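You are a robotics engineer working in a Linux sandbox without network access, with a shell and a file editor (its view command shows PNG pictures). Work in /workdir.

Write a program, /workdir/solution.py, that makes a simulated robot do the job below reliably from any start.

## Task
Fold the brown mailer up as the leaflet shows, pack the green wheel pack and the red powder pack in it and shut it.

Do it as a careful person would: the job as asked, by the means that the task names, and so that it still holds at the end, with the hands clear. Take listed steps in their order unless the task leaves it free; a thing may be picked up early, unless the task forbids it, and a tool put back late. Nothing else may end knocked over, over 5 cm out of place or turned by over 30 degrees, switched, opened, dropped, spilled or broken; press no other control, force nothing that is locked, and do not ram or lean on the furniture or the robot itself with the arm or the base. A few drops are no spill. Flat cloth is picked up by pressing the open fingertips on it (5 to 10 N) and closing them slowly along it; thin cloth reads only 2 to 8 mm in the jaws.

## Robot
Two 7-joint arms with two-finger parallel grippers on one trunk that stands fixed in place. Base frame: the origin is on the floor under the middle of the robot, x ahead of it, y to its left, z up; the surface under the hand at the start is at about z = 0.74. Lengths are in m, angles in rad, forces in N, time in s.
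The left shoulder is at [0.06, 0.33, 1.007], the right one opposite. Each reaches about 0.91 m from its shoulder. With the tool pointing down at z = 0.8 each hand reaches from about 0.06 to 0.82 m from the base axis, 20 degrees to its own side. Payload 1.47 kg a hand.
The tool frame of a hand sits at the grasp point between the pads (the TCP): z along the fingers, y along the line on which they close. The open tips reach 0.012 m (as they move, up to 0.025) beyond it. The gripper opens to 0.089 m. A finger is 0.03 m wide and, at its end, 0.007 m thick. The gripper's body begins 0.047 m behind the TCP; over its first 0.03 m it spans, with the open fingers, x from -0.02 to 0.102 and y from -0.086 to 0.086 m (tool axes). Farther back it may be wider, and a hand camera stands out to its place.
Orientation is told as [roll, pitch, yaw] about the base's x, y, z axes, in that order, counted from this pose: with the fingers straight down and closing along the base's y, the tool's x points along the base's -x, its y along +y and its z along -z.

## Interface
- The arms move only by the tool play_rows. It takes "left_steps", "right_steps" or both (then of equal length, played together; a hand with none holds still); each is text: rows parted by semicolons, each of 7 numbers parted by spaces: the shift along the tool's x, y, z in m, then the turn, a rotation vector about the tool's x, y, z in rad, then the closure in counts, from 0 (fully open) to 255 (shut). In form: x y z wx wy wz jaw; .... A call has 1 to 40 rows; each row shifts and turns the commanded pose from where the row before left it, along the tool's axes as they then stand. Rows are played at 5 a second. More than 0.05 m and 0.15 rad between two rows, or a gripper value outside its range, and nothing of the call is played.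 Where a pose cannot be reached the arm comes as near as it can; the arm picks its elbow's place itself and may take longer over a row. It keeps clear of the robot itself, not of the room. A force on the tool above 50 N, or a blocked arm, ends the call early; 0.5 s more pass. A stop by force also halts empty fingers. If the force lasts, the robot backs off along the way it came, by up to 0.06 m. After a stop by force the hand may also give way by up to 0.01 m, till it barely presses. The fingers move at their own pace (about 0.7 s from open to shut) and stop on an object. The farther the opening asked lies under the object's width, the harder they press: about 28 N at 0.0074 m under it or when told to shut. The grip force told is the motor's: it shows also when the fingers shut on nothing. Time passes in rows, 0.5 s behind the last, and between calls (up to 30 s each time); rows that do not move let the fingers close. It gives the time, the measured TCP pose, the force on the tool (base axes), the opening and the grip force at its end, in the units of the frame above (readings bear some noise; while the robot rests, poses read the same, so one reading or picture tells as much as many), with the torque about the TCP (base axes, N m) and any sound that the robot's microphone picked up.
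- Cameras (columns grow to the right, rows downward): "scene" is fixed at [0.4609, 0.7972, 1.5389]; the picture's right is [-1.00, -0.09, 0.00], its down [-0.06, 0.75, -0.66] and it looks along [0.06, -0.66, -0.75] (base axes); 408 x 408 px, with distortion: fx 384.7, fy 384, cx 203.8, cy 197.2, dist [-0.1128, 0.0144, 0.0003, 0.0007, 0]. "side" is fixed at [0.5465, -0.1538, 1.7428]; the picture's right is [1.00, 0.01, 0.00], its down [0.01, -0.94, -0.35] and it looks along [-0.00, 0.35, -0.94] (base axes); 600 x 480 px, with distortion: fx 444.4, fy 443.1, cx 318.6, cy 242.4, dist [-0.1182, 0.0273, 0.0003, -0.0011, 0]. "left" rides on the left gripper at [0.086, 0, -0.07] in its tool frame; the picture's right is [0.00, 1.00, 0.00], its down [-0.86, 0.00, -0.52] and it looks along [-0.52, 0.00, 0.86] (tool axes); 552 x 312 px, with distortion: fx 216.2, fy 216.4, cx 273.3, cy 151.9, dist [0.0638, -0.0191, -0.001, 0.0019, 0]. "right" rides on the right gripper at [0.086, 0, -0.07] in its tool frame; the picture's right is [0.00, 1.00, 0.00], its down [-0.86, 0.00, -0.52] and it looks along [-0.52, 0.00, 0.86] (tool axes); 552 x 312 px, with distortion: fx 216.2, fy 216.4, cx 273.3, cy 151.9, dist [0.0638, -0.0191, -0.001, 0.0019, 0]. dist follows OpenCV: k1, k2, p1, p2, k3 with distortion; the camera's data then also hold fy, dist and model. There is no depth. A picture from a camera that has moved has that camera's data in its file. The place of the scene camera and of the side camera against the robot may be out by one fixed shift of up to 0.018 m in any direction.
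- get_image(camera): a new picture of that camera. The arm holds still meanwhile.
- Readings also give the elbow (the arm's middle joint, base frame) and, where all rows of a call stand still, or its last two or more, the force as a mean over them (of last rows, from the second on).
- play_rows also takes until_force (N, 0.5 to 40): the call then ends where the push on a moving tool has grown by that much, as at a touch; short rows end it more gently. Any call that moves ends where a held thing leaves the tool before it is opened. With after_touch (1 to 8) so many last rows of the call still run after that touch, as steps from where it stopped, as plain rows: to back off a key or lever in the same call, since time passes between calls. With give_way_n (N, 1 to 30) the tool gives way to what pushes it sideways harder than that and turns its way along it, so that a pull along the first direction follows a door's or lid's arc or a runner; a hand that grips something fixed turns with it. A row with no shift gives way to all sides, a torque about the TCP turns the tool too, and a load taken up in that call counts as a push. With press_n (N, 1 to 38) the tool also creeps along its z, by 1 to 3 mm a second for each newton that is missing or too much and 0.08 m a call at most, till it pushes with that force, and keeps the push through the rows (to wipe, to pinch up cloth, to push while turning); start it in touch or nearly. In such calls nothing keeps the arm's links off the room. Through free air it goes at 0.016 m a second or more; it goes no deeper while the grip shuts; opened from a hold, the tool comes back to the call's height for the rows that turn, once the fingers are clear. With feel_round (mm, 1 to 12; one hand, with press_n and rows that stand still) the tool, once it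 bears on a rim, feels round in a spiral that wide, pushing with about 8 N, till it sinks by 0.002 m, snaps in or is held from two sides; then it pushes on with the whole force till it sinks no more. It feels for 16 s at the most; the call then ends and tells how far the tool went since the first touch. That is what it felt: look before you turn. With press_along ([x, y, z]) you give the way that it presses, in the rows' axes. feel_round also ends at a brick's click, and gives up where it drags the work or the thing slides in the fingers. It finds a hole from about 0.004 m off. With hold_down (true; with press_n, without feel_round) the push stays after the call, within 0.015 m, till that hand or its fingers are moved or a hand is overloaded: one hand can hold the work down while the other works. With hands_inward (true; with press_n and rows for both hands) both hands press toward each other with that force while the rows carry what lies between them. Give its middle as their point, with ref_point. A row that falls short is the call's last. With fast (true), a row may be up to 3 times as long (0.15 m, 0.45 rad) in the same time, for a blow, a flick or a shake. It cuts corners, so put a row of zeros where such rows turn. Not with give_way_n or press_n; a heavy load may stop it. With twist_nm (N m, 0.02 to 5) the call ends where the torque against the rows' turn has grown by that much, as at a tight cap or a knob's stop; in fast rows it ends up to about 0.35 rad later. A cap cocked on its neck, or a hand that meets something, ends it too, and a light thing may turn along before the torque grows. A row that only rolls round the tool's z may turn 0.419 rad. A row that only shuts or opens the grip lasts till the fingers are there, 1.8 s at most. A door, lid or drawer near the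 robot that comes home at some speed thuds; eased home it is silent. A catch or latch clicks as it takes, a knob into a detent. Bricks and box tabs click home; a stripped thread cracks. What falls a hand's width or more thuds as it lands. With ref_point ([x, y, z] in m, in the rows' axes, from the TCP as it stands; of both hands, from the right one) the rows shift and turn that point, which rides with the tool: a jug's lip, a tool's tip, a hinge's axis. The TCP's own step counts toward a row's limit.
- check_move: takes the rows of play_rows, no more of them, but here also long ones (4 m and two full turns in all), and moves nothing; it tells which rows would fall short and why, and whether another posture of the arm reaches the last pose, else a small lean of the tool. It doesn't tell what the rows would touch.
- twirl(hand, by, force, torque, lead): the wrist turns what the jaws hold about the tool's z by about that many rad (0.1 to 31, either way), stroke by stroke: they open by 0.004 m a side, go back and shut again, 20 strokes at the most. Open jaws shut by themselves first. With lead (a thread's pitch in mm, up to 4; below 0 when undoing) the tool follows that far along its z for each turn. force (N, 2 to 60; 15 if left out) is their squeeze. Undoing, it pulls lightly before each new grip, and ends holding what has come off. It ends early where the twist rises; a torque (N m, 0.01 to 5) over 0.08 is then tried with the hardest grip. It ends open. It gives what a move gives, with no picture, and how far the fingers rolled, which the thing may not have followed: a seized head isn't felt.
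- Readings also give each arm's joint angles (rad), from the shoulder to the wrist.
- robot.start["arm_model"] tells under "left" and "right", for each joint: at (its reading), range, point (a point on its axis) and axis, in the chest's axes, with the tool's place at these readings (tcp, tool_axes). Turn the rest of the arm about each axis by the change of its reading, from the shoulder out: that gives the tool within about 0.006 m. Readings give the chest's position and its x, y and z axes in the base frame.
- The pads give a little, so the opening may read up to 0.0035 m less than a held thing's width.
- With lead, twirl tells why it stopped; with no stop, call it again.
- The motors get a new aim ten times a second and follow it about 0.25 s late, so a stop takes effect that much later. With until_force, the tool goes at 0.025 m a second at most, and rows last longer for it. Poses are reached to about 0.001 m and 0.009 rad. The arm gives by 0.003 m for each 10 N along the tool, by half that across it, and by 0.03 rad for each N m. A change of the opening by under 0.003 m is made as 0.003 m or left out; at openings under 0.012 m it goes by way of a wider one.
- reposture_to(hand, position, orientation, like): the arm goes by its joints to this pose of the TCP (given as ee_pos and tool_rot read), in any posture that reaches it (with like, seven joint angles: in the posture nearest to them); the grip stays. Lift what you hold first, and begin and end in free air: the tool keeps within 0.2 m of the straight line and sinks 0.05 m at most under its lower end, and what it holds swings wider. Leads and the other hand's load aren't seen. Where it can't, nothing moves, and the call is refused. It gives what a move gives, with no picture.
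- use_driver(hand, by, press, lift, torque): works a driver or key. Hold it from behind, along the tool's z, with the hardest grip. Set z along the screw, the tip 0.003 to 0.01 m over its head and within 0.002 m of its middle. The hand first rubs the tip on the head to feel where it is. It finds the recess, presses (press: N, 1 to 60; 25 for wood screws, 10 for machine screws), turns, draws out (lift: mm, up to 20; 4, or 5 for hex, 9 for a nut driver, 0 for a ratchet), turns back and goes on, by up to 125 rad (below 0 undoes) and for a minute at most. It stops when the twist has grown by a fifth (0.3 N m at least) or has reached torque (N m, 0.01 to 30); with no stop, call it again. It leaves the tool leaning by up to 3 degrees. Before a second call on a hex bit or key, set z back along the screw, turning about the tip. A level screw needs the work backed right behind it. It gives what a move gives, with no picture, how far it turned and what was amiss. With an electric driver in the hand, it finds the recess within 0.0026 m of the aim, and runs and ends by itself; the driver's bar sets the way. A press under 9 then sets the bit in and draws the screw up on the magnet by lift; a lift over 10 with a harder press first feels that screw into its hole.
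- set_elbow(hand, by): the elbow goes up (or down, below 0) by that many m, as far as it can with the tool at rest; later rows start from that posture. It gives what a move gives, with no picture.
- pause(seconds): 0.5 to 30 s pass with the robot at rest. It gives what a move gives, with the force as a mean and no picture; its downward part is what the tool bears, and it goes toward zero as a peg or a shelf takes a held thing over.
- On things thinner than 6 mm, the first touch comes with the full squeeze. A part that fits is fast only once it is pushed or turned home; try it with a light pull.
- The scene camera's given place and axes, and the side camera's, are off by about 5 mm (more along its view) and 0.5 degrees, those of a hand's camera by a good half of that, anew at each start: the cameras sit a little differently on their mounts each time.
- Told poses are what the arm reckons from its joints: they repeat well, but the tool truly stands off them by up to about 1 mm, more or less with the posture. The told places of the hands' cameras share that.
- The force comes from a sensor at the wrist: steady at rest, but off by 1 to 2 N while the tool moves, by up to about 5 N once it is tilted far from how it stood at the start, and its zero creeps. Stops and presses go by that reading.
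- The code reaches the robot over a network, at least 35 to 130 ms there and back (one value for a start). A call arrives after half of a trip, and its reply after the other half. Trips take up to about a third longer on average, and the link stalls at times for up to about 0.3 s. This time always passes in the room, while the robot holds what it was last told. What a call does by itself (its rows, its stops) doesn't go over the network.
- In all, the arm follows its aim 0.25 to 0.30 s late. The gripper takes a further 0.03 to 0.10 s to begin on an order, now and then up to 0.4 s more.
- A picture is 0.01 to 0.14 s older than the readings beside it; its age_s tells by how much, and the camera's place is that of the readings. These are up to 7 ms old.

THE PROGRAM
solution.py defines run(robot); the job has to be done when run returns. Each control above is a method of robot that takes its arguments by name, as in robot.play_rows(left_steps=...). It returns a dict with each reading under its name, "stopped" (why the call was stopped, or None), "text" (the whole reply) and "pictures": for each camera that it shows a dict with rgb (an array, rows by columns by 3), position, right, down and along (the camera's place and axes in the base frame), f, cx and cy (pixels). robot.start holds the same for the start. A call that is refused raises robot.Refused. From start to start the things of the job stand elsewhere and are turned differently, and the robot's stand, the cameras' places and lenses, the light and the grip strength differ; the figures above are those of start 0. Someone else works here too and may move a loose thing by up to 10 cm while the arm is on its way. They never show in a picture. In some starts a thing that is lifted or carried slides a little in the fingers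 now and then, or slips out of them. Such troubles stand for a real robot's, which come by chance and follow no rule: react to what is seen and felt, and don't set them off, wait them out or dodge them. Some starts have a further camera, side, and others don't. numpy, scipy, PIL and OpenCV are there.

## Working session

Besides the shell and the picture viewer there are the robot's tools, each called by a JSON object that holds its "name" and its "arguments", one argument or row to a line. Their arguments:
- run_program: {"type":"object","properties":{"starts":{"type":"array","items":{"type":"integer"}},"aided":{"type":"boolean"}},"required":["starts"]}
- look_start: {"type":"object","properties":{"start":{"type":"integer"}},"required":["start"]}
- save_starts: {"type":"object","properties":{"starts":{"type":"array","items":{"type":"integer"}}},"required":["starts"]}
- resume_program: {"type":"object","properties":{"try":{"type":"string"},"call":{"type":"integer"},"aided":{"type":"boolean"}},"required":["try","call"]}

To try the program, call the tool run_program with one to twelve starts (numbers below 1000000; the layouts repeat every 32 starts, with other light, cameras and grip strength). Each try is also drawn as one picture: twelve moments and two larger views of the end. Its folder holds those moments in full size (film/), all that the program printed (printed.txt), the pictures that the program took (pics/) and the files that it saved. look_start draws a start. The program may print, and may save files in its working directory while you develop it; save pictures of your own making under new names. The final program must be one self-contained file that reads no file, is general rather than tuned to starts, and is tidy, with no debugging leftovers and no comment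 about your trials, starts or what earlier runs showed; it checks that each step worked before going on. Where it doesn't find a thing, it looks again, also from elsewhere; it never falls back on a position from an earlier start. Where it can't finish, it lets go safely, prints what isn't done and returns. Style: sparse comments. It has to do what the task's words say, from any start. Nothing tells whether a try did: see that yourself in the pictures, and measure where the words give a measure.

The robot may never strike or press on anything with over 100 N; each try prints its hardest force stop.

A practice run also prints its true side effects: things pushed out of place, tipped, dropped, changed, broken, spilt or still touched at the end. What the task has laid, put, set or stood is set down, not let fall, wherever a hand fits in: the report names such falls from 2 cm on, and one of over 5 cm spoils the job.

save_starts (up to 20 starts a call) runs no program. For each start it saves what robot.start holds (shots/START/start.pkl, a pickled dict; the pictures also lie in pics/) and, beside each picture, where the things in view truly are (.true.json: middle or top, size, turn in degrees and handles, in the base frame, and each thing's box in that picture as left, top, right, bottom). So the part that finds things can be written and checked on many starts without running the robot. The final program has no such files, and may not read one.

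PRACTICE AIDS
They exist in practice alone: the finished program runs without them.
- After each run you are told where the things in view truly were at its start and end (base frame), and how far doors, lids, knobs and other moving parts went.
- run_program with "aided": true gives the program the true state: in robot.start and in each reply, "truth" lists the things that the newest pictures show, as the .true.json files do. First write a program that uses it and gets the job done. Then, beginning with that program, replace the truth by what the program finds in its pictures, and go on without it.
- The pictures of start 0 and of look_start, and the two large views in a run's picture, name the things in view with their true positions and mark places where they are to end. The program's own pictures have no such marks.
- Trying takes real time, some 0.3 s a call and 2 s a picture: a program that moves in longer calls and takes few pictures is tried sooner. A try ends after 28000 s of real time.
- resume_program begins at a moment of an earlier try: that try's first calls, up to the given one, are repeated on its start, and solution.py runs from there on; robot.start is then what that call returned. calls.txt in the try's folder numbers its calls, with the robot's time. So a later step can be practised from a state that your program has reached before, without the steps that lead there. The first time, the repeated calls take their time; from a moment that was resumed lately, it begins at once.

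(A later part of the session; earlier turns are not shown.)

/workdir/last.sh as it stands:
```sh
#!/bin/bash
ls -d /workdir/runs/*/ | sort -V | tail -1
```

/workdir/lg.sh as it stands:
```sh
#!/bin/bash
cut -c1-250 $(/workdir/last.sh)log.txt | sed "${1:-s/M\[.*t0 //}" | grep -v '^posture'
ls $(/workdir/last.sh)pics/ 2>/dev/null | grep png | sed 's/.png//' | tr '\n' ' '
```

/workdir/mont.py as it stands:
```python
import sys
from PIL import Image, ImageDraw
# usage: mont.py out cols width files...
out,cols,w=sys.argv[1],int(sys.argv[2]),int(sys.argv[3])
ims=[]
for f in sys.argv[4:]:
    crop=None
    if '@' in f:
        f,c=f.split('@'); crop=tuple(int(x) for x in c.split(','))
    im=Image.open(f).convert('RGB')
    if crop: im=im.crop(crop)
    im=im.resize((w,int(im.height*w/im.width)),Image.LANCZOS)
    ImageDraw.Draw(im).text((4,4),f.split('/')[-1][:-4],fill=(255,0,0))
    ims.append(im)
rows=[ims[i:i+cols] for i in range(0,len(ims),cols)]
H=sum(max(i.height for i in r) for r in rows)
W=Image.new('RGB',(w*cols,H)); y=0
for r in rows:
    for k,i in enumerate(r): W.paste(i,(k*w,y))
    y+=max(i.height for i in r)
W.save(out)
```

```bash
cd /workdir && cat steps.py && cat exp/e23.py && cat model.py
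```

```text
SIDE = {"left": -1, "right": 1}
def sn(a): return np.sin(np.radians(a))
def cs(a): return np.cos(np.radians(a))

class Job(Rig):
    def tool(self, h, cam, out=0, fwd=0):
        """cam: direction of the camera side (deg; 0 back, 90 inward, 180 front, -90 outward); out: wrist leans outward; fwd: wrist leans to the front"""
        s = SIDE[h]
        R = frame([0, 0, -1], [-s * sn(cam), cs(cam), 0])
        return self.B.R @ rot([1, 0, 0], np.radians(fwd)) @ rot([0, 1, 0], s * np.radians(out)) @ R
    def w(self, h, x, y, z, R, jaw=255, off=(0, 0, 0)):
        s = SIDE[h]
        return (self.tcp((s * x, y, z), R, np.array(off, float) * [1, s, 1]), R, jaw)
    def at(self, h, off=(0, 0, 0)):
        s = SIDE[h]
        return self.tip(h, np.array(off, float) * [1, s, 1]) * [s, 1, 1]
    def look(self):
        self.B = true_box(self.last)
    def touch(self, h, depth=12, f=2.5, d=(0, 0, -1)):
        p, R = self.cmd[h]
        r = self.one(h, [(p + np.array(d) * depth / 1000, R)], until_force=f, step=0.002)
        return bool(r["stopped"])
    def press(self, h, n=15):
        assert self.touch(h, 20)
        R = self.cmd[h][1]
        self.one(h, [self.cmd[h]] * 7, press_n=n, press_along=list(R.T @ [0, 0, -1]), hold_down=True)
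    def up(self, h, dz, **k):
        p, R = self.cmd[h]
        self.one(h, [(p + [0, 0, dz / 1000], R)], **k)

PAIRS = [((131.5, -55), (-131.5, 55)), ((-131.5, -55), (131.5, 55)), ((-131.5, -55), (72, 214)), ((131.5, -55), (-72, 214))]
SHOULDER = {"left": np.array([0.06, 0.33]), "right": np.array([0.06, -0.33])}
def wrap(a): return (a + np.pi) % (2 * np.pi) - np.pi
def between(a, b, f):
    c = a.p(0, 60, 0) * (1 - f) + b.p(0, 60, 0) * f; yaw = a.yaw + f * wrap(b.yaw - a.yaw)
    o = c - rot([0, 0, 1], yaw) @ [0, 0.06, 0]
    return Box(o[0], o[1], yaw)

def plan_stroke(B, T):
    best = None
    for pair in PAIRS:
        for seats in (pair, pair[::-1]):
            for f in (1, .8, .6, .4):
                m = 1
                for g in np.linspace(0, f, 6):
                    C = between(B, T, g); P = [C.p(*(np.array(s) + 12 * np.sign(s)), 0) for s in seats]
                    m = min([m, P[0][1] - P[1][1] - 0.17] + [0.70 - np.linalg.norm(p[:2] - SHOULDER[h]) for p, h in zip(P, HANDS)])
                if m > 0 and (best is None or f + m > best[0]): best = (f + m, seats, f)
    return best

def place(A, x=0.48):
    T = Box(x, 0, -np.pi / 2)
    for _ in range(3):
        A.look(); B = A.B
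        if np.linalg.norm(B.o - T.o) < 0.012 and abs(wrap(B.yaw - T.yaw)) < 0.06: return
        _, seats, f = plan_stroke(B, T); print("stroke", seats, f)
        mid = between(B, T, f / 2)
        q = np.round(wrap(-mid.yaw) / (np.pi / 2)) * np.pi / 2
        half = np.abs(rot([0, 0, 1], q)[:2, :2]) @ [15, 6]
        def way(s, C, gap, z):
            R = C.R @ frame([0, 0, -1], [np.cos(q), np.sin(q), 0])
            return (C.p(*(np.array(s) + np.sign(s) * (half + gap)), z) - R[:, 2] * TIP / 1000, R, 255)
        z0 = {}
        for h, s in zip(HANDS, seats):
            w = way(s, B, 6, 120); posture(A, h, w[0], w[1])
            A.one(h, [way(s, B, 6, 6)]); A.touch(h); z0[h] = A.tip(h)[2]
        A.st("seated")
        A.go(**{h: [way(s, B, 1, z0[h])] + [way(s, between(B, T, g), 1, z0[h]) for g in np.linspace(0, f, 25)] for h, s in zip(HANDS, seats)})
        C = between(B, T, f); A.st("moved")
        A.go(**{h: [way(s, C, 6, z0[h] + 1), way(s, C, 6, 120)] for h, s in zip(HANDS, seats)})
        A.look(); print("got", A.B.o, np.degrees(A.B.yaw), "want", C.o, np.degrees(C.yaw))

def hold_flap(A, h):
    R = A.tool(h, -90, 10)
    A.one(h, [A.w(h, 170, 0, 70, R, 70), A.w(h, 170, 0, 8, R, 70)])
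    A.press(h, 20); A.st("hold", [h]); A.look()

def hold_floor(A, h, x, y, out, fwd, n=20):
    R = A.tool(h, -90, out, fwd)
    A.one(h, [A.w(h, x, y, 100, R), A.w(h, x, y, 12, R)])
    A.press(h, n); A.st("hold", [h]); A.look()

def tipz(g): return -30 + np.sqrt(55 ** 2 - (g / 2 - 9.3) ** 2)
def jaw_of(g): return int(round(255 * (1 - g / 88.8)))

class Lid:
    """poses of the right fingertip's corner behind the far edge of the right wing"""
    off = (-15, -5.5, 0)
    def __init__(self, A):
        self.A = A; self.x0, self.L, self.z0 = 78.7, 95.9, .6
    def ori(self, yaw, back, roll):
        n = self.A.B.v(.34, .94, 0); e = self.A.B.v(.94, -.34, 0)
        return rot([0, 0, 1], np.radians(yaw)) @ rot(e, -np.radians(back)) @ rot(n, np.radians(roll)) @ frame([0, 0, -1], n)
    def P(self, b, k, R, dz=0, dy=0):
        t = b + k
        return self.A.w("right", self.x0, 54 + 63 * cs(b) + self.L * cs(t) - dy, self.z0 + 63 * sn(b) + self.L * sn(t) - dz, R, 255, self.off)
    def Q(self, b, k, dz=None, dy=None):
        t = b + k
        R = self.ori(np.interp(t, [30, 70], [-4, 15]), np.interp(t, [40, 90], [15, 5]), 32)
        return self.P(b, k, R, np.interp(t, [50, 90], [0, 8]) if dz is None else dz, np.interp(t, [16, 30], [.7, 0]) if dy is None else dy)

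def back_lift(A):
    h = "right"; C = Lid(A); off = C.off; X = 78; Y = 212
    n = A.B.v(.34, .94, 0)
    R = C.ori(10, 0, 0)
    posture(A, h, A.w(h, 130, 180, 120, R)[0], R)
    A.one(h, [A.w(h, X + 1.7, Y + 5, 60, R, 255, off)]); A.pic("right")
    A.one(h, [A.w(h, X + 1.7, Y + 5, 5, R, 255, off)])
    assert A.touch(h); C.z0 = A.at(h, off)[2]; A.st("table", [h])
    along = lambda t: dict(press_n=3.5, press_along=list(A.cmd[h][1].T @ (-n * cs(t) - [0, 0, sn(t)])))
    A.one(h, [A.w(h, X, Y, C.z0, R, 255, off)] * 6, **along(0)); A.st("edge", [h])
    C.x0, y0, _ = A.at(h, off); C.L = y0 - 117
    for ks in (np.arange(.5, 4.1, .5), np.arange(4.5, 8.1, .5)):
        A.one(h, [C.P(k, k, C.ori(10, np.interp(k, [3, 8], [0, 15]), np.interp(k, [1, 8], [0, 32])), 0, 1) for k in ks], **along(ks[3] * 1.5)); A.st("lid%d" % ks[-1], [h])
    A.one(h, [C.P(8, 8, C.ori(y, 15, 32), 0, 1.3) for y in (7, 4, 1, -2, -4)], **along(10)); A.st("walk", [h])
    K = lambda b: np.interp(b, [8, 25], [8, 17])
    A.one(h, [C.Q(b, K(b)) for b in [*range(9, 21, 1), *range(22, 46, 2), *range(48, 67, 3)]]); A.st("b66", [h])
    A.one(h, [C.Q(b, 10, 8, -3) for b in range(66, 17, -6)]); A.st("free", [h])

def back_fold(A):
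    h = "right"; C = Lid(A)
    A.one(h, [C.Q(b, 14, 8, 0) for b in [*range(18, 60, 3), *range(60, 129, 4)]]); A.st("b128", [h])
    A.last = A.robot.pause(seconds=20)
    A.one(h, [C.Q(b, 10, 8, 0) for b in range(128, 55, -8)]); A.st("free", [h])
    A.one(h, [A.w(h, 190, 130, 150, A.cmd[h][1]), A.w(h, 190, -60, 150, A.cmd[h][1])])

UP = np.array([0, 0, 1.])
def rd(axis, a): return rot(axis, np.radians(a))

class Pad:
    """the outer finger's pad of an open hand, facing an edge whose outward direction is d (box frame)"""
    def __init__(self, A, h, d, cam, g=50, high=1):
        self.A, self.h, self.g = A, h, g
        self.D = A.B.v(d[0], d[1], 0); self.e = np.cross(UP, self.D); self.R0 = A.tool(h, cam)
        self.sy = np.sign(self.R0[:, 1] @ self.D); self.high = high; self.sx = np.sign(self.R0[:, 0] @ self.e) * high
        self.d = np.array([d[0], d[1], 0.]); self.eb = np.cross(UP, self.d) * high
    def ori(self, lean, roll=0, yaw=0):
        return rd(UP, yaw * self.high) @ rd(self.e, lean) @ rd(self.D, roll * self.high) @ self.R0
    def local(self, u=0, v=0):
        return np.array([u * self.sx, self.sy * self.g / 2, tipz(self.g) - v]) / 1000
    def __call__(self, pt, lean, roll=0, yaw=0, u=0, v=0):
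        R = self.ori(lean, roll, yaw)
        return self.A.B.p(*pt) - R @ self.local(u, v), R, jaw_of(self.g)
    def now(self, u=0, v=0):
        p, R = self.A.pose(self.h)
        return self.A.B.inv(p + R @ self.local(u, v))
    def push(self, n, t=0):
        return dict(press_n=n, press_along=list(self.A.cmd[self.h][1].T @ (-self.D * cs(t) - UP * sn(t))))

I = np.interp
def pry(A, P, edge, L, top=28, n=5.5):
    """edge: point of the card's edge where the high corner of the pad is set"""
    h = P.h; edge = np.array([*edge, 0.]); W = 14
    A.one(h, [P(edge + 5 * P.d + 60 * UP, 6, 0, 5, W), P(edge + 5 * P.d + 6 * UP, 6, 0, 5, W)])
    A.touch(h, 9); z0 = P.now(W)[2]; A.st("table %.1f" % z0, [h])
    A.one(h, [P(edge + P.d * .5 + z0 * UP, 6, 0, 5, W)] * 5, **P.push(n * .8))
    edge = P.now(W); A.st("edge %s" % np.round(edge, 1), [h])
    arc = lambda z: z * UP - P.d * (L - np.sqrt(L * L - z * z))
    way = [P(edge + arc(z), I(z, [2, 13], [6, 16]), I(z, [2, 13], [0, 18]), 5, W) for z in np.linspace(1.3, 13, 10)]
    way += [P(edge + arc(13), 16, 18, y, W) for y in (3.3, 1.5)]
    low = A.B.inv(way[-1][0] + way[-1][1] @ P.local(-W, 6)) - arc(9)
    way += [P(low + arc(9), 16, 18, y, -W, 6) for y in (-.7, -3)]
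    way += [P(low + arc(z), I(z, [9, 20], [16, 30]), I(z, [12, top], [18, 6]), -3, -W, 6) for z in np.arange(10.4, top + .1, 1.45)]
    A.one(h, way[:18], **P.push(n)); A.st("over", [h])
    off = A.pose(h)[0] - way[17][0]
    A.one(h, [(p + off, R, j) for p, R, j in way[18:]], **P.push(n * .7, 10)); A.st("pried", [h])

def hold_at(A, h, x, y, R, g, n, z=14):
    off = (0, 0, tipz(g) - TIP)
    A.one(h, [(A.tcp((x, y, 80), R, off), R, jaw_of(g)), (A.tcp((x, y, z), R, off), R, jaw_of(g))])
    A.press(h, n); A.st("hold", [h]); A.look()

def front_wall(A, dwell=20):
    R = A.tool("left", -90, 18, -5)
    posture(A, "left", A.w("left", 15, 26, 120, R)[0], R)
    hold_at(A, "left", -5, 15, R, 0, 22)
    h = "right"; P = Pad(A, h, (0, -1), -90, 50, -1); L = 62.7
    w = P((40, -125, 110), 6); posture(A, h, w[0], w[1])
    pry(A, P, (28, -116.7), 66)
    A.look(); P = Pad(A, h, (0, -1), -90, 50, -1)
    def at(t):
        x = I(t, [30, 90], [43, 58])
        if t <= 60: return P((x, -54 - L * cs(t) - 1.5 * sn(t), 1.5 + L * sn(t) - 1.5 * cs(t)), 30, v=I(t, [30, 45], [6, 9]))
        return P((x, -54 - 53.7 * cs(t) - 1.5 * sn(t), 1.5 + 53.7 * sn(t) - 1.5 * cs(t)), 30)
    A.one(h, [at(t) for t in [*range(30, 60, 3), *range(60, 130, 6), 131, 135, 138, 141]]); A.st("f141", [h])
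    A.last = A.robot.pause(seconds=dwell)
    A.one(h, [at(t) for t in range(135, 69, -10)] + [P((58, -85, 100), 15)]); A.st("free", [h])

def ear_pose(A, h, sy, e, b=80, gap=0):
    s = SIDE[h]
    R = A.tool(h, -90, I(e, [30, 100], [35, 18]), I(e, [10, 55], [0, 15])) if sy > 0 else A.tool(h, -90, 18, I(e, [60, 120], [0, -6]))
    r = I(e, [0, 60, 100, 140], [34, 34, 36, 38]); k = I(e, [30, 100], [26, 17]) if sy > 0 else I(e, [30, 100], [22, 17])
    u = np.array([0, sy * cs(b), sn(b)]); nrm = np.array([0, -sy * sn(b), cs(b)]); X = np.array([s, 0, 0.])
    d = X * cs(e) + nrm * sn(e); back = X * sn(e) - nrm * cs(e)
    c = np.array([s * 80, sy * 54, 1.5]) + u * k + d * r + back * (1.5 + gap)
    bt = R.T @ A.B.v(*back)
    return A.tcp(c, R, [-15, -6 * np.clip(bt[1] * 4, -1, 1), 0]), R, 255

def ears(A, h, top=144, dwell=10):
    s = SIDE[h]
    for sy in (1, -1):
        p, R, _ = ear_pose(A, h, sy, 0, gap=14)
        out = A.B.v(s * .06, 0, .06)
        if sy > 0: posture(A, h, p + out + [0, 0, .03], R)
        A.one(h, [(p + out, R, 255), (p, R, 255)])
        A.one(h, [ear_pose(A, h, sy, e) for e in range(0, 91, 6)]); A.st("e90", [h])
        A.one(h, [ear_pose(A, h, sy, e) for e in range(96, top + 1, 6)]); A.st("e%d" % top, [h]); A.pic(h)
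        A.last = A.robot.pause(seconds=dwell)
        A.one(h, [ear_pose(A, h, sy, e) for e in range(top - 10, 65, -12)])
        p, R, _ = A.cmd[h] + (0,)
        A.one(h, [(p + A.B.v(s * .05, 0, .06), R)]); A.pic(h); A.st("free", [h])

def side_raise(A, h):
    s = SIDE[h]; P = Pad(A, h, (s, 0), 0, 50, -s)
    w = P((s * 225, 0, 130), 6); posture(A, h, w[0], w[1])
    pry(A, P, (s * 215.3, -14), 125, 30, 4)
    A.look(); P = Pad(A, h, (s, 0), 0, 50, -s)
    def at(t):
        if t <= 60: return P((s * (83.3 + 130 * cs(t) + 1.5 * sn(t)), 0, 1.5 + 130 * sn(t) - 1.5 * cs(t)), 30, v=I(t, [15, 40], [6, 13]))
        return P((s * (83.3 + 117 * cs(t) + 1.5 * sn(t)), 0, 1.5 + 117 * sn(t) - 1.5 * cs(t)), 30)
    A.one(h, [at(t) for t in np.arange(15, 46, 2)]); A.pic(h); A.st("s45", [h])
    A.one(h, [at(t) for t in range(48, 73, 3)]); A.pic(h); A.st("s72", [h])
    A.one(h, [at(t) for t in range(75, 94, 3)]); A.pic(h); A.st("s93", [h])
    A.one(h, [P((s * 130, 0, 105), 30), P((s * 200, 0, 110), 20), P((s * 250, 0, 150), 10)]); A.pic(h); A.st("free", [h])

def lead(A, h, x, z, out, g=28, fwd=7, y=-12, yaw=0):
    """pose with the pad's tip edge of the inner finger at x, z"""
    s = SIDE[h]; R = A.tool(h, 180 + yaw, out, fwd); sy = np.sign(R[:, 1] @ A.B.v(-s, 0, 0))
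    return A.B.p(s * x, y, z) - R @ np.array([0, sy * g / 2, tipz(g)]) / 1000, R, jaw_of(g)

def roll_pose(A, h, f):
    d = I(f, [0, 60, 90, 135, 158, 180], [42, 52, 55, 53, 58, 51])
    x = 83.3 - 6.7 * sn(f / 2) - d * sn(f) + 1.5 * cs(f); z = 64.5 + 6.7 * cs(f / 2) + d * cs(f) + 1.5 * sn(f)
    x += I(f, [80, 100], [6, 0]); z += I(f, [0, 60, 120, 180], [0, 2, 2, 0])
    return lead(A, h, x, z, I(f, [105, 155, 160, 180], [9, -7, -7, 3]), I(f, [90, 150, 160, 180], [4, 6, 5, -1]) + 86 - x if f >= 90 else 66)

def side_roll(A, h):
    G = 66
    def push(t):
        return lead(A, h, 83.3 + 132 * cs(t) + 9, I(t, [30, 60, 80, 90], [56, 104, 114, 113]), 8, G, yaw=I(t, [40, 80], [YAW, 0]))
    w = lead(A, h, 225, 150, 8, G, yaw=YAW); posture(A, h, w[0], w[1], -2.5)
    A.one(h, [lead(A, h, 225, 56, 8, G, yaw=YAW)])
    A.one(h, [push(t) for t in range(30, 91, 4)]); A.pic(h); A.st("up", [h])
    for a, b in ((0, 45), (45, 90), (90, 120), (120, 160), (160, 170), (170, 180)):
        A.one(h, [roll_pose(A, h, f) for f in range(a + 5, b + 1, 5)]); A.pic(h); A.st("f%d" % b, [h])
    A.one(h, [lead(A, h, 78, 14, 3, 4)] * 3); A.pic(h); A.st("squeeze", [h])
    A.one(h, [lead(A, h, 78, 13, 0, 4)] * 3); A.st("level", [h])
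    A.one(h, [lead(A, h, 62, 14, 0, 36)] * 3); A.st("open", [h])
    A.one(h, [lead(A, h, 62, 80, 0, 36), lead(A, h, 80, 80, 0, 0), lead(A, h, 80, 80, 0, 0), lead(A, h, 80, 73, 0, 0)]); A.pic(h); A.st("above", [h])
    A.touch(h, 14, 18); A.st("seat", [h]); A.up(h, 40); A.pic(h); A.st("end", [h])

def span(A, h, x, z, g, y=0):
    R = A.tool(h, -90)
    return A.B.p(SIDE[h] * x, y, z) - R[:, 2] * tipz(g) / 1000, R, jaw_of(g)

def hold_ears(A, h):
    A.one(h, [span(A, h, 83, 110, 76), span(A, h, 83, 72, 76)]); A.pic(h)
    assert A.touch(h, 14, 3); z = A.B.inv(A.pose(h)[0])[2] - tipz(76); A.st("ears %.1f" % z, [h])
    for gs in ((72, 68, 64, 60), (56, 52, 48, 44)):
        A.one(h, [span(A, h, 83, z - I(g, [44, 76], [7.5, 2]), g) for g in gs for _ in range(2)]); A.pic(h); A.st("g%d" % gs[-1], [h])
    A.one(h, [span(A, h, 83, z - 7.5, 50, -3)] * 3); A.st("ease", [h])
    A.one(h, [A.cmd[h]] * 7, press_n=16, hold_down=True); A.pic(h); A.st("held", [h])

TRAY = {"front": 89, "back": 89, **{(n, s): a for s in (-1, 1) for n, a in (("ear_back", 90), ("ear_front", 90), ("outer", 90), ("top", 82), ("inner", 98))}}
PACKS = {"left": ("green wheel pack", 48, 20), "right": ("red powder pack", 42, 18)}
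LEAN = 15
def put_pose(A, h, x, z, g):
    R = A.tool(h, 180, 0, LEAN)
    return A.B.p(SIDE[h] * x, I(z, [15, 60, 100], [3, -3, -15]), z) - R[:, 2] * tipz(PACKS[h][1]) / 1000, R, jaw_of(g)

def pack(A, h, x):
    name, width, tall = PACKS[h]; T = truth(A.last)[name]; c = np.array([*T["centre"][:2], 0.74]); K = Kin(START, h)
    def pose(a, z, g):
        u = np.array([cs(a), sn(a), 0]); R = rd(np.cross(UP, u), LEAN) @ frame(-UP, u)
        return c + UP * z / 1000 - R[:, 2] * tipz(width) / 1000, R, jaw_of(g)
    a = min((T["yaw"], T["yaw"] + 180), key=lambda a: abs(K.solve(*pose(a, 10, 0)[:2])[0][6] + 1.2))
    w = pose(a, 110, 80); posture(A, h, w[0], w[1])
    A.one(h, [pose(a, 60, 80)]); A.pic(h)
    A.one(h, [pose(a, 7, 80), pose(a, 7, 0), pose(a, 7, 0), pose(a, 7, 0)]); A.st("grip", [h])
    A.one(h, [pose(a, 110, 0)]); A.st("lifted", [h])
    w = put_pose(A, h, 280, 110, 0); posture(A, h, w[0], w[1], -2.5)
    A.one(h, [put_pose(A, h, x, 100, 0)]); A.pic(h)
    A.one(h, [put_pose(A, h, x, 70, 0), put_pose(A, h, x, 20, 0)], step=.015); A.touch(h, 12, 2.5); A.st("down", [h]); z = A.B.inv(A.pose(h)[0] + A.pose(h)[1][:, 2] * tipz(width) / 1000)[2]
    A.one(h, [put_pose(A, h, x, z, width + 7)] * 3); A.st("open", [h])
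    A.one(h, [put_pose(A, h, x, 100, width + 7)]); A.pic(h); A.st("up", [h])

def shove(A, h):
    R = A.tool(h, 180, 0, LEAN)
    A.one(h, [A.w(h, -16, 4, 90, R)] * 3 + [A.w(h, -16, 4, 11, R)])
    A.one(h, [A.w(h, 15, 4, 11, R)], step=.005); A.st("shoved", [h])
    A.one(h, [A.w(h, 9, 4, 11, R), A.w(h, 9, 4, 100, R)]); A.pic(h)

def top_pose(A, h, z):
    return A.w(h, 92, -32, z - 1, A.tool(h, -90, 18, 14))

def hold_top(A, h):
    w = top_pose(A, h, 130); posture(A, h, w[0] + A.B.v(SIDE[h] * .16, 0, 0), w[1])
    A.one(h, [(top_pose(A, h, 100)[0] + A.B.v(SIDE[h] * .015, 0, 0), w[1], 255), top_pose(A, h, 76)])
    A.press(h, 12); A.st("hold", [h]); A.look()

def wing_pose(A, h, e, gap=0):
    s = SIDE[h]; R = A.tool(h, -90, I(e, [30, 100], [25, 15]), I(e, [10, 55], [0, 14]))
    r = I(e, [0, 60, 100, 140], [34, 36, 38, 40])
    d = np.array([s * cs(e), -sn(e), 0]); back = np.array([s * sn(e), cs(e), 0])
    c = np.array([s * 72, I(e, [0, 30, 90, 150], [56, 52, 54, 61]), 114]) + d * r + back * (1.5 + gap)
    return A.tcp(c, R, [-15, -6 * np.clip((R.T @ A.B.v(*back))[1] * 4, -1, 1), 0]), R, 255

def wing(A, h, top=150, dwell=10):
    s = SIDE[h]; p, R, _ = wing_pose(A, h, 0, 14); out = A.B.v(s * .06, 0, .03)
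    posture(A, h, p + out + A.B.v(s * .07, -.03, .03), R)
    A.one(h, [(p + out, R, 255), (p, R, 255)])
    for a, b in ((0, 48), (48, 90), (90, top)):
        A.one(h, [wing_pose(A, h, e) for e in range(a, b + 1, 6)]); A.pic(h); A.st("w%d" % b, [h])
    A.last = A.robot.pause(seconds=dwell)
    A.one(h, [wing_pose(A, h, e) for e in range(top - 10, 65, -12)])
    p, R = A.cmd[h]; A.one(h, [(p + A.B.v(s * .07, -.03, .02), R)]); A.pic(h); A.st("free", [h])

def vee(A, h, a, t, d=42, lean=None, g=None, extra=0):
    """front finger's tip on the tuck flap, the lid a degrees open, the flap folded by t"""
    lean = I(t, [5, 75], [0, 27]) if lean is None else lean
    c = np.array([54 - 105 * cs(a), 64.5 + 105 * sn(a)]); u = np.array([-cs(a - t), sn(a - t)]); n = np.array([sn(a - t), cs(a - t)])
    q = c + d * u + 1.5 * n; R = A.tool(h, -90, 0, lean); sy = np.sign(R[:, 1] @ A.B.v(0, -1, 0))
    if g is None: g = 80
    return A.B.p(SIDE[h] * 8, q[0] + extra, q[1]) - R @ np.array([0, sy * g / 2, tipz(g)]) / 1000, R, jaw_of(g)
def run(robot):
    A = Job(robot); A.look(); HIDE.update("lfe rfe lbe rbe lo ro lt rt li ri".split())
    h = "left"; pack(A, h, 14); A.one(h, [put_pose(A, h, 250, 130, 0)]); A.pic("scene"); A.look()
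    print({k: A.B.inv(v["centre"]).round(1) for k, v in truth(A.last).items() if "pack" in k})
    A.one("right", [put_pose(A, "right", 260, 130, 0)])
    hold_top(A, "left"); wing(A, "right")
    A.up("left", 30); A.one("left", [A.w("left", 230, -30, 140, A.cmd["left"][1])]); A.look()
    A.one("right", [A.w("right", 230, -30, 140, A.cmd["right"][1])])
    hold_top(A, "right"); wing(A, "left")

def mirrored(half):
    return half + [(-x, y) for x, y in half[::-1]]

def build_panels():
    """name: (parent, point on its crease, crease axis, outline); flat blank, mm"""
    notch = [(11 * cs(a), -116.7 + 10 * sn(a)) for a in (0, 30, 60)]
    corner = [(45.5 + 22 * cs(a), 257 + 22 * sn(a)) for a in (0, 22, 45, 68, 90)]
    T = {"floor": (None, (0, 0), (1, 0), mirrored([(83.3, -54), (83.3, 54)])),
         "front": ("floor", (0, -54), (-1, 0), mirrored([(81, -54), (81, -116.7)] + notch)),
         "back": ("floor", (0, 54), (1, 0), mirrored([(81, 54), (81, 117)])),
         "lid": ("back", (0, 117), (1, 0), mirrored([(72.5, 117), (72.5, 222)])),
         "tuck": ("lid", (0, 222), (1, 0), mirrored([(67.5, 222)] + corner))}
    ear = [(80, 58), (128, 58), (131.5, 61), (131.5, 98), (106, 112), (80, 114)]
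    parts = {"ear_front": ("front", 80, [(x, -y) for x, y in ear]), "ear_back": ("back", 80, ear),
             "wing": ("lid", 72, [(72, 120), (86, 125), (100, 135), (113, 149), (125, 165), (125, 195), (72, 214)]),
             "outer": ("floor", 83.3, [(83.3, -55), (146.3, -55), (146.3, 55), (83.3, 55)]),
             "top": ("outer", 146.3, [(146.3, -52), (153, -52), (153, 52), (146.3, 52)]),
             "inner": ("top", 153, [(153, -52), (215.3, -49), (215.3, 49), (153, 52)])}
    for s in (-1, 1):
        for name, (parent, x, outline) in parts.items():
            T[name, s] = ((parent, s) if parent in parts else parent, (s * x, 0), (0, -s), [(s * u, v) for u, v in outline])
    return T

PANELS = build_panels()

def panel_frames(folds):
    """place of each panel's flat coordinates in the box frame, for crease angles in degrees"""
    F = {}
    for name, (parent, c, axis, _) in PANELS.items():
        R, t = F[parent] if parent else (np.eye(3), np.array([0, 0, 1.5]))
        S = cv2.Rodrigues(np.array([*axis, 0.]) * np.radians(folds.get(name, 0)))[0]; c = np.array([*c, 0.])
        F[name] = (R @ S, t + R @ (c - S @ c))
    return F
```

```bash
cd /workdir; cat coll.py; cat t3.py; ls runs | tail; cat runs/042_start4/calls.txt | tail -50 | cut -c1-150; ./lg.sh
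```

```text
import os; os.chdir('/workdir')
exec(open('lib0.py').read()); exec(open('kin.py').read()); exec(open('steps.py').read()); exec(open('model.py').read())
from scipy.spatial import cKDTree
def boxpts(lo, hi, d=4):
    g = [np.linspace(a, b, max(2, int(abs(b - a) / d) + 1)) for a, b in zip(lo, hi)]
    P = np.stack(np.meshgrid(*g), -1).reshape(-1, 3)
    return P[np.any((P == lo) | (P == hi), 1)]
def rod(a, b, r, hx, d=5):
    out = []
    for f in np.linspace(0, 1, max(2, int(np.linalg.norm(np.subtract(a, b)) / d))):
        c = np.array(a) * (1 - f) + np.array(b) * f
        out += [(x, c[0] + r * cs(t), c[1] + r * sn(t)) for x in (-hx, 0, hx) for t in range(0, 360, 45)]
    return np.array(out)
def gripper(g):
    t = tipz(g); G = {}
    for s in (-1, 1):
        m = np.array([1, s, 1])
        G["tip%+d" % s] = np.vstack([boxpts((-15, g / 2, t - 17), (15, g / 2 + 6, t), 2), boxpts((-15, g / 2, t - 36), (15, g / 2 + 9.5, t - 17), 3)]) * m
        G["link%+d" % s] = np.vstack([rod((g / 2 + 7, t - 40), (g / 2 + 26, t - 61), 7, 10), rod((g / 2 + 26, t - 61), (35, -91), 8, 12), rod((g / 2 + 11, t - 46), (20, -76), 7, 19)]) * m
    G["body"] = np.vstack([boxpts((-20, -30, -70), (20, 30, -47), 6), boxpts((-37, -48, -150), (37, 48, -70), 7), boxpts((-72, -18, -142), (-37, 18, -95), 6)])
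    G["wrist"] = np.array([(45 * cs(a), 45 * sn(a), z) for a in range(0, 360, 15) for z in range(-300, -149, 10)])
    G["cam"] = np.vstack([boxpts((70, -21, -88), (104, 21, -55), 5), np.linspace((37, 0, -150), (90, 0, -88), 15)])
    return G
def hand_pts(B, w):
    p, R, j = w; g = 88.8 * (1 - j / 255)
    return {k: (B.R.T @ ((p - B.o)[:, None] * 1000 + R @ v.T)).T for k, v in gripper(g).items()}
def pdist(P, R, t, poly):
    q = (P - t) @ R; poly = np.array(poly, np.float32)
    a = poly; b = np.roll(poly, -1, 0); d = b - a
    u = np.clip(((q[:, None, :2] - a) * d).sum(-1) / (d * d).sum(-1), 0, 1)
    e = np.linalg.norm(q[:, None, :2] - a - u[..., None] * d, axis=-1).min(1)
    cr = ((a[:, 1] > q[:, None, 1]) != (b[:, 1] > q[:, None, 1])) & (q[:, None, 0] < d[:, 0] * (q[:, None, 1] - a[:, 1]) / np.where(d[:, 1] == 0, 1e-9, d[:, 1]) + a[:, 0])
    e[cr.sum(1) % 2 == 1] = 0
    return np.hypot(e, q[:, 2]) - 1.5
def check(B, hands, folds, lim=8):
    F = panel_frames(folds); H = [hand_pts(B, w) for w in hands]; out = []
    for i, h in enumerate(H):
        for k, P in h.items():
            if P[:, 2].min() < lim and not k.startswith("tip"): out.append("%d%s-table %.0f" % (i, k, P[:, 2].min()))
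            for n, (R, t) in F.items():
                d = pdist(P, R, t, PANELS[n][3]).min()
                if d < lim: out.append("%d%s-%s %.0f" % (i, k, n if isinstance(n, str) else n[0] + "LR"[n[1] > 0], d))
    if len(H) == 2:
        for k, P in H[0].items():
            T = cKDTree(P)
            for l, Q in H[1].items():
                d = T.query(Q)[0].min()
                if d < 2 * lim: out.append("%s|%s %.0f" % (k, l, d))
    return out
def view(B, hands, folds, S=1.3):
    F = panel_frames(folds); ims = []
    for ax, o in (((0, 2), (260, 280)), ((1, 2), (200, 280)), ((0, 1), (260, 150))):
        im = np.full((int(300 * S), int((520 if ax[0] == 0 else 400) * S), 3), 255, np.uint8)
        pr = lambda P: np.int32(np.stack([(P[:, ax[0]] + o[0]) * S, (o[1] - P[:, ax[1]]) * S], 1))
        for w, c in zip(hands, ((200, 120, 0), (0, 0, 220))):
            for P in hand_pts(B, w).values():
                for u in pr(P): cv2.circle(im, tuple(map(int, u)), 0, c)
        for n, (R, t) in F.items():
            cv2.polylines(im, [pr(np.c_[PANELS[n][3], np.zeros(len(PANELS[n][3]))] @ R.T + t)], True, (0, 90, 0), 1, cv2.LINE_AA)
        ims.append(im)
    return np.hstack(ims)
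class Fake(Job):
    def __init__(self): self.B = Box(.48, 0, -np.pi / 2)
A = Fake()
KIN = {h: Kin(START, h) for h in HANDS}
def ikinfo(h, w):
    q, e = KIN[h].solve(w[0], w[1]); return "q%s e%.4f" % (np.round(q, 1), e)
exec(open('/workdir/coll.py').read())
hold=top_pose(A,"right",65); print(ikinfo("right",hold))
print(check(A.B,[top_pose(A,"left",65)],TRAY))
W={**TRAY,("wing",-1):90,("wing",1):90}
for lid in (0,15,30,45,60,90):
    print(lid,[c for c in check(A.B,[hold],{**W,"lid":lid,"tuck":5}) if 'wing' in c or 'lid' in c or 'tuck' in c])
for a,t,g,e in ((90,0,80,6),(60,5,80,6),(30,5,80,5),(1,5,80,0),(3,40,80,0),(6,60,80,0),(10,77,72,0),(20,91,62,0),(32,101,56,0),(36,120,45,0),(40,150,25,0),(30,112,50,0),(22,105,55,0)):
    w=vee(A,"left",a,t,g=g,extra=e)
    print(a,t,[c for c in check(A.B,[w,hold],{**W,"lid":90-a,"tuck":t}) if c[0]!='1'],ikinfo("left",w))
033_start4
034_start4
035_start4
036_start4
037_start4
038_start4
039_start4
040_start4
041_start4
042_start4
206 418.1 s play_rows
207 418.1 s get_image
208 420.6 s play_rows
209 421.9 s play_rows
210 425.5 s reposture_to
211 427.5 s play_rows
212 427.5 s get_image
213 429.6 s play_rows
214 431.5 s play_rows
215 432.7 s play_rows
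216 434.1 s play_rows
217 434.2 s get_image
218 436.2 s play_rows
219 436.2 s get_image
220 437.2 s play_rows
221 442.6 s reposture_to
222 444.2 s play_rows
223 446.4 s play_rows
224 448.4 s play_rows
225 454.0 s reposture_to
226 455.6 s play_rows
227 458.0 s play_rows
228 458.1 s get_image
229 460.4 s play_rows
230 460.4 s get_image
231 463.3 s play_rows
232 463.3 s get_image
233 473.9 s pause
234 475.9 s play_rows
235 477.0 s play_rows
236 477.1 s get_image
237 478.0 s play_rows
238 479.6 s play_rows
239 480.6 s play_rows
240 481.6 s reposture_to
241 483.1 s play_rows
242 485.3 s play_rows
243 487.3 s play_rows
244 488.7 s reposture_to
245 491.1 s play_rows
246 493.5 s play_rows
247 493.6 s get_image
248 495.8 s play_rows
249 495.8 s get_image
250 498.7 s play_rows
251 498.8 s get_image
252 509.3 s pause
253 512.1 s play_rows
254 513.1 s play_rows
255 513.2 s get_image
grip       t=421 l[-296.4  130.9    6.3] F[0.3 0.3 2.3] w47.2 oF[-0.1  0.4  0.3] | B~89 F=89 LID=-1 lw=-1 rw=7
lifted     t=422 l[-295.8  130.6  109.1] F[ 0.1  0.2 -0.4] w47.2 oF[0.  0.4 0.5] | F=89 B=89 LID=-1 lw=-1 rw=7
down       t=432 l[-13.8   2.5   9.2] F[-0.5  0.3 -0.3] w47.2 oF[-0.1  0.5  0.6] | F=89 B=89 LID=-1 lw=-1
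open       t=433 l[-14.9   2.9   9.2] F[-0.5  0.1 -0.3] w55.4 oF[-0.2  0.6  0.6] | F=89 B=89 LID=-1 lw=-1
up         t=434 l[-14.1 -14.2  99.1] F[-0.5 -0.  -0.8] w55.4 oF[-0.   0.5  0.5] | F=89 B=89 LID=-1 lw=-1
{'green wheel pack': array([-12.8,   2.6,  13. ]), 'red powder pack': array([50.9,  3.8, 12. ])}
hold       t=448 l[-90.3 -31.1  63.4] F[-3.3 -4.2 12. ] oF[-0.2  0.8  0.5] | F=89 B=89 LID=-1 lw=-1 rw=7
w48        t=458 r[113.   34.7 110.5] F[2.8 2.2 1.1] ERR2.3 oF[-2.6 -2.2 11. ] | M[0.507, 0.001, 0.742] y-84.0 t1 B~91 F=90 LID=6 lw=-1 rw=34
w90        t=460 r[ 89.2  17.5 109.6] F[3.  1.7 1. ] oF[-2.6 -2.1 10.9] | M[0.506, 0.001, 0.743] y-85.0 t1 B~91 F=90 LID=6 lw=-1 rw=89
w150       t=463 r[ 52.9  34.7 108.8] F[1.6 0.  0.2] oF[-3.3 -1.4 12.2] | M[0.512, 0.004, 0.742] y-81.0 t1 B~89 F=90 LID=-2 lw=-1 rw=145
free       t=477 r[171.   -2.6 131.1] F[0.1 0.7 0.5] oF[-2.2 -0.3 11.7] | F=90 B=90 LID=-1 lw=-1 rw=84
hold       t=487 r[ 91.2 -31.2  63.2] F[ 1.5 -3.1 11. ] oF[-0.8  0.  -0.5] | F=90 B=90 LID=-1 lw=-1 rw=84
w48        t=494 l[-111.8   34.2  110.7] F[-2.8  1.7  0.2] ERR1.5 oF[ 0.6 -2.4 12.7] | B~91 F=90 LID=7 lw=8 rw=84
w90        t=496 l[-88.8  18.1 111.1] F[-3.4  1.7  1.7] ERR1.6 oF[ 1.3 -0.5 11.8] | F=90 B=91 LID=20 lw=3 rw=84
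w150       t=499 l[-55.8  35.1 111.2] F[-9.9 -0.8  5.3] ERR4.2 oF[ 8.5  0.8 11.6] | M[0.51, 0.003, 0.746] y-76.0 t3 F=90 B=91 LID=30 lw=4 rw=88
free       t=513 l[-170.4   -3.2  130.5] F[-0.6  0.3 -0.8] oF[ 1.4  1.1 11.9] | F=90 B=91 LID=16 TUCK=1 lw=2 rw=84
250_scene 253_left 258_left 263_left 266_scene 275_right 278_right 280_right 284_right 296_left 298_left 300_left 305_left 
```

```bash
cd /workdir && P=runs/042_start4/pics; python3 mont.py v/m.png 2 1100 $P/275_right.png $P/278_right.png $P/280_right.png $P/284_right.png $P/296_left.png $P/298_left.png $P/300_left.png $P/305_left.png; ls runs/042_start4 runs/042_start4/film
```

```text
runs/042_start4:
calls.txt
film
film.png
log.txt
pics
printed.txt
solution.py

runs/042_start4/film:
00_385s.png
01_406s.png
02_406s.png
03_413s.png
04_436s.png
05_436s.png
06_436s.png
07_460s.png
08_485s.png
09_512s.png
10_512s.png
11_513s.png
```

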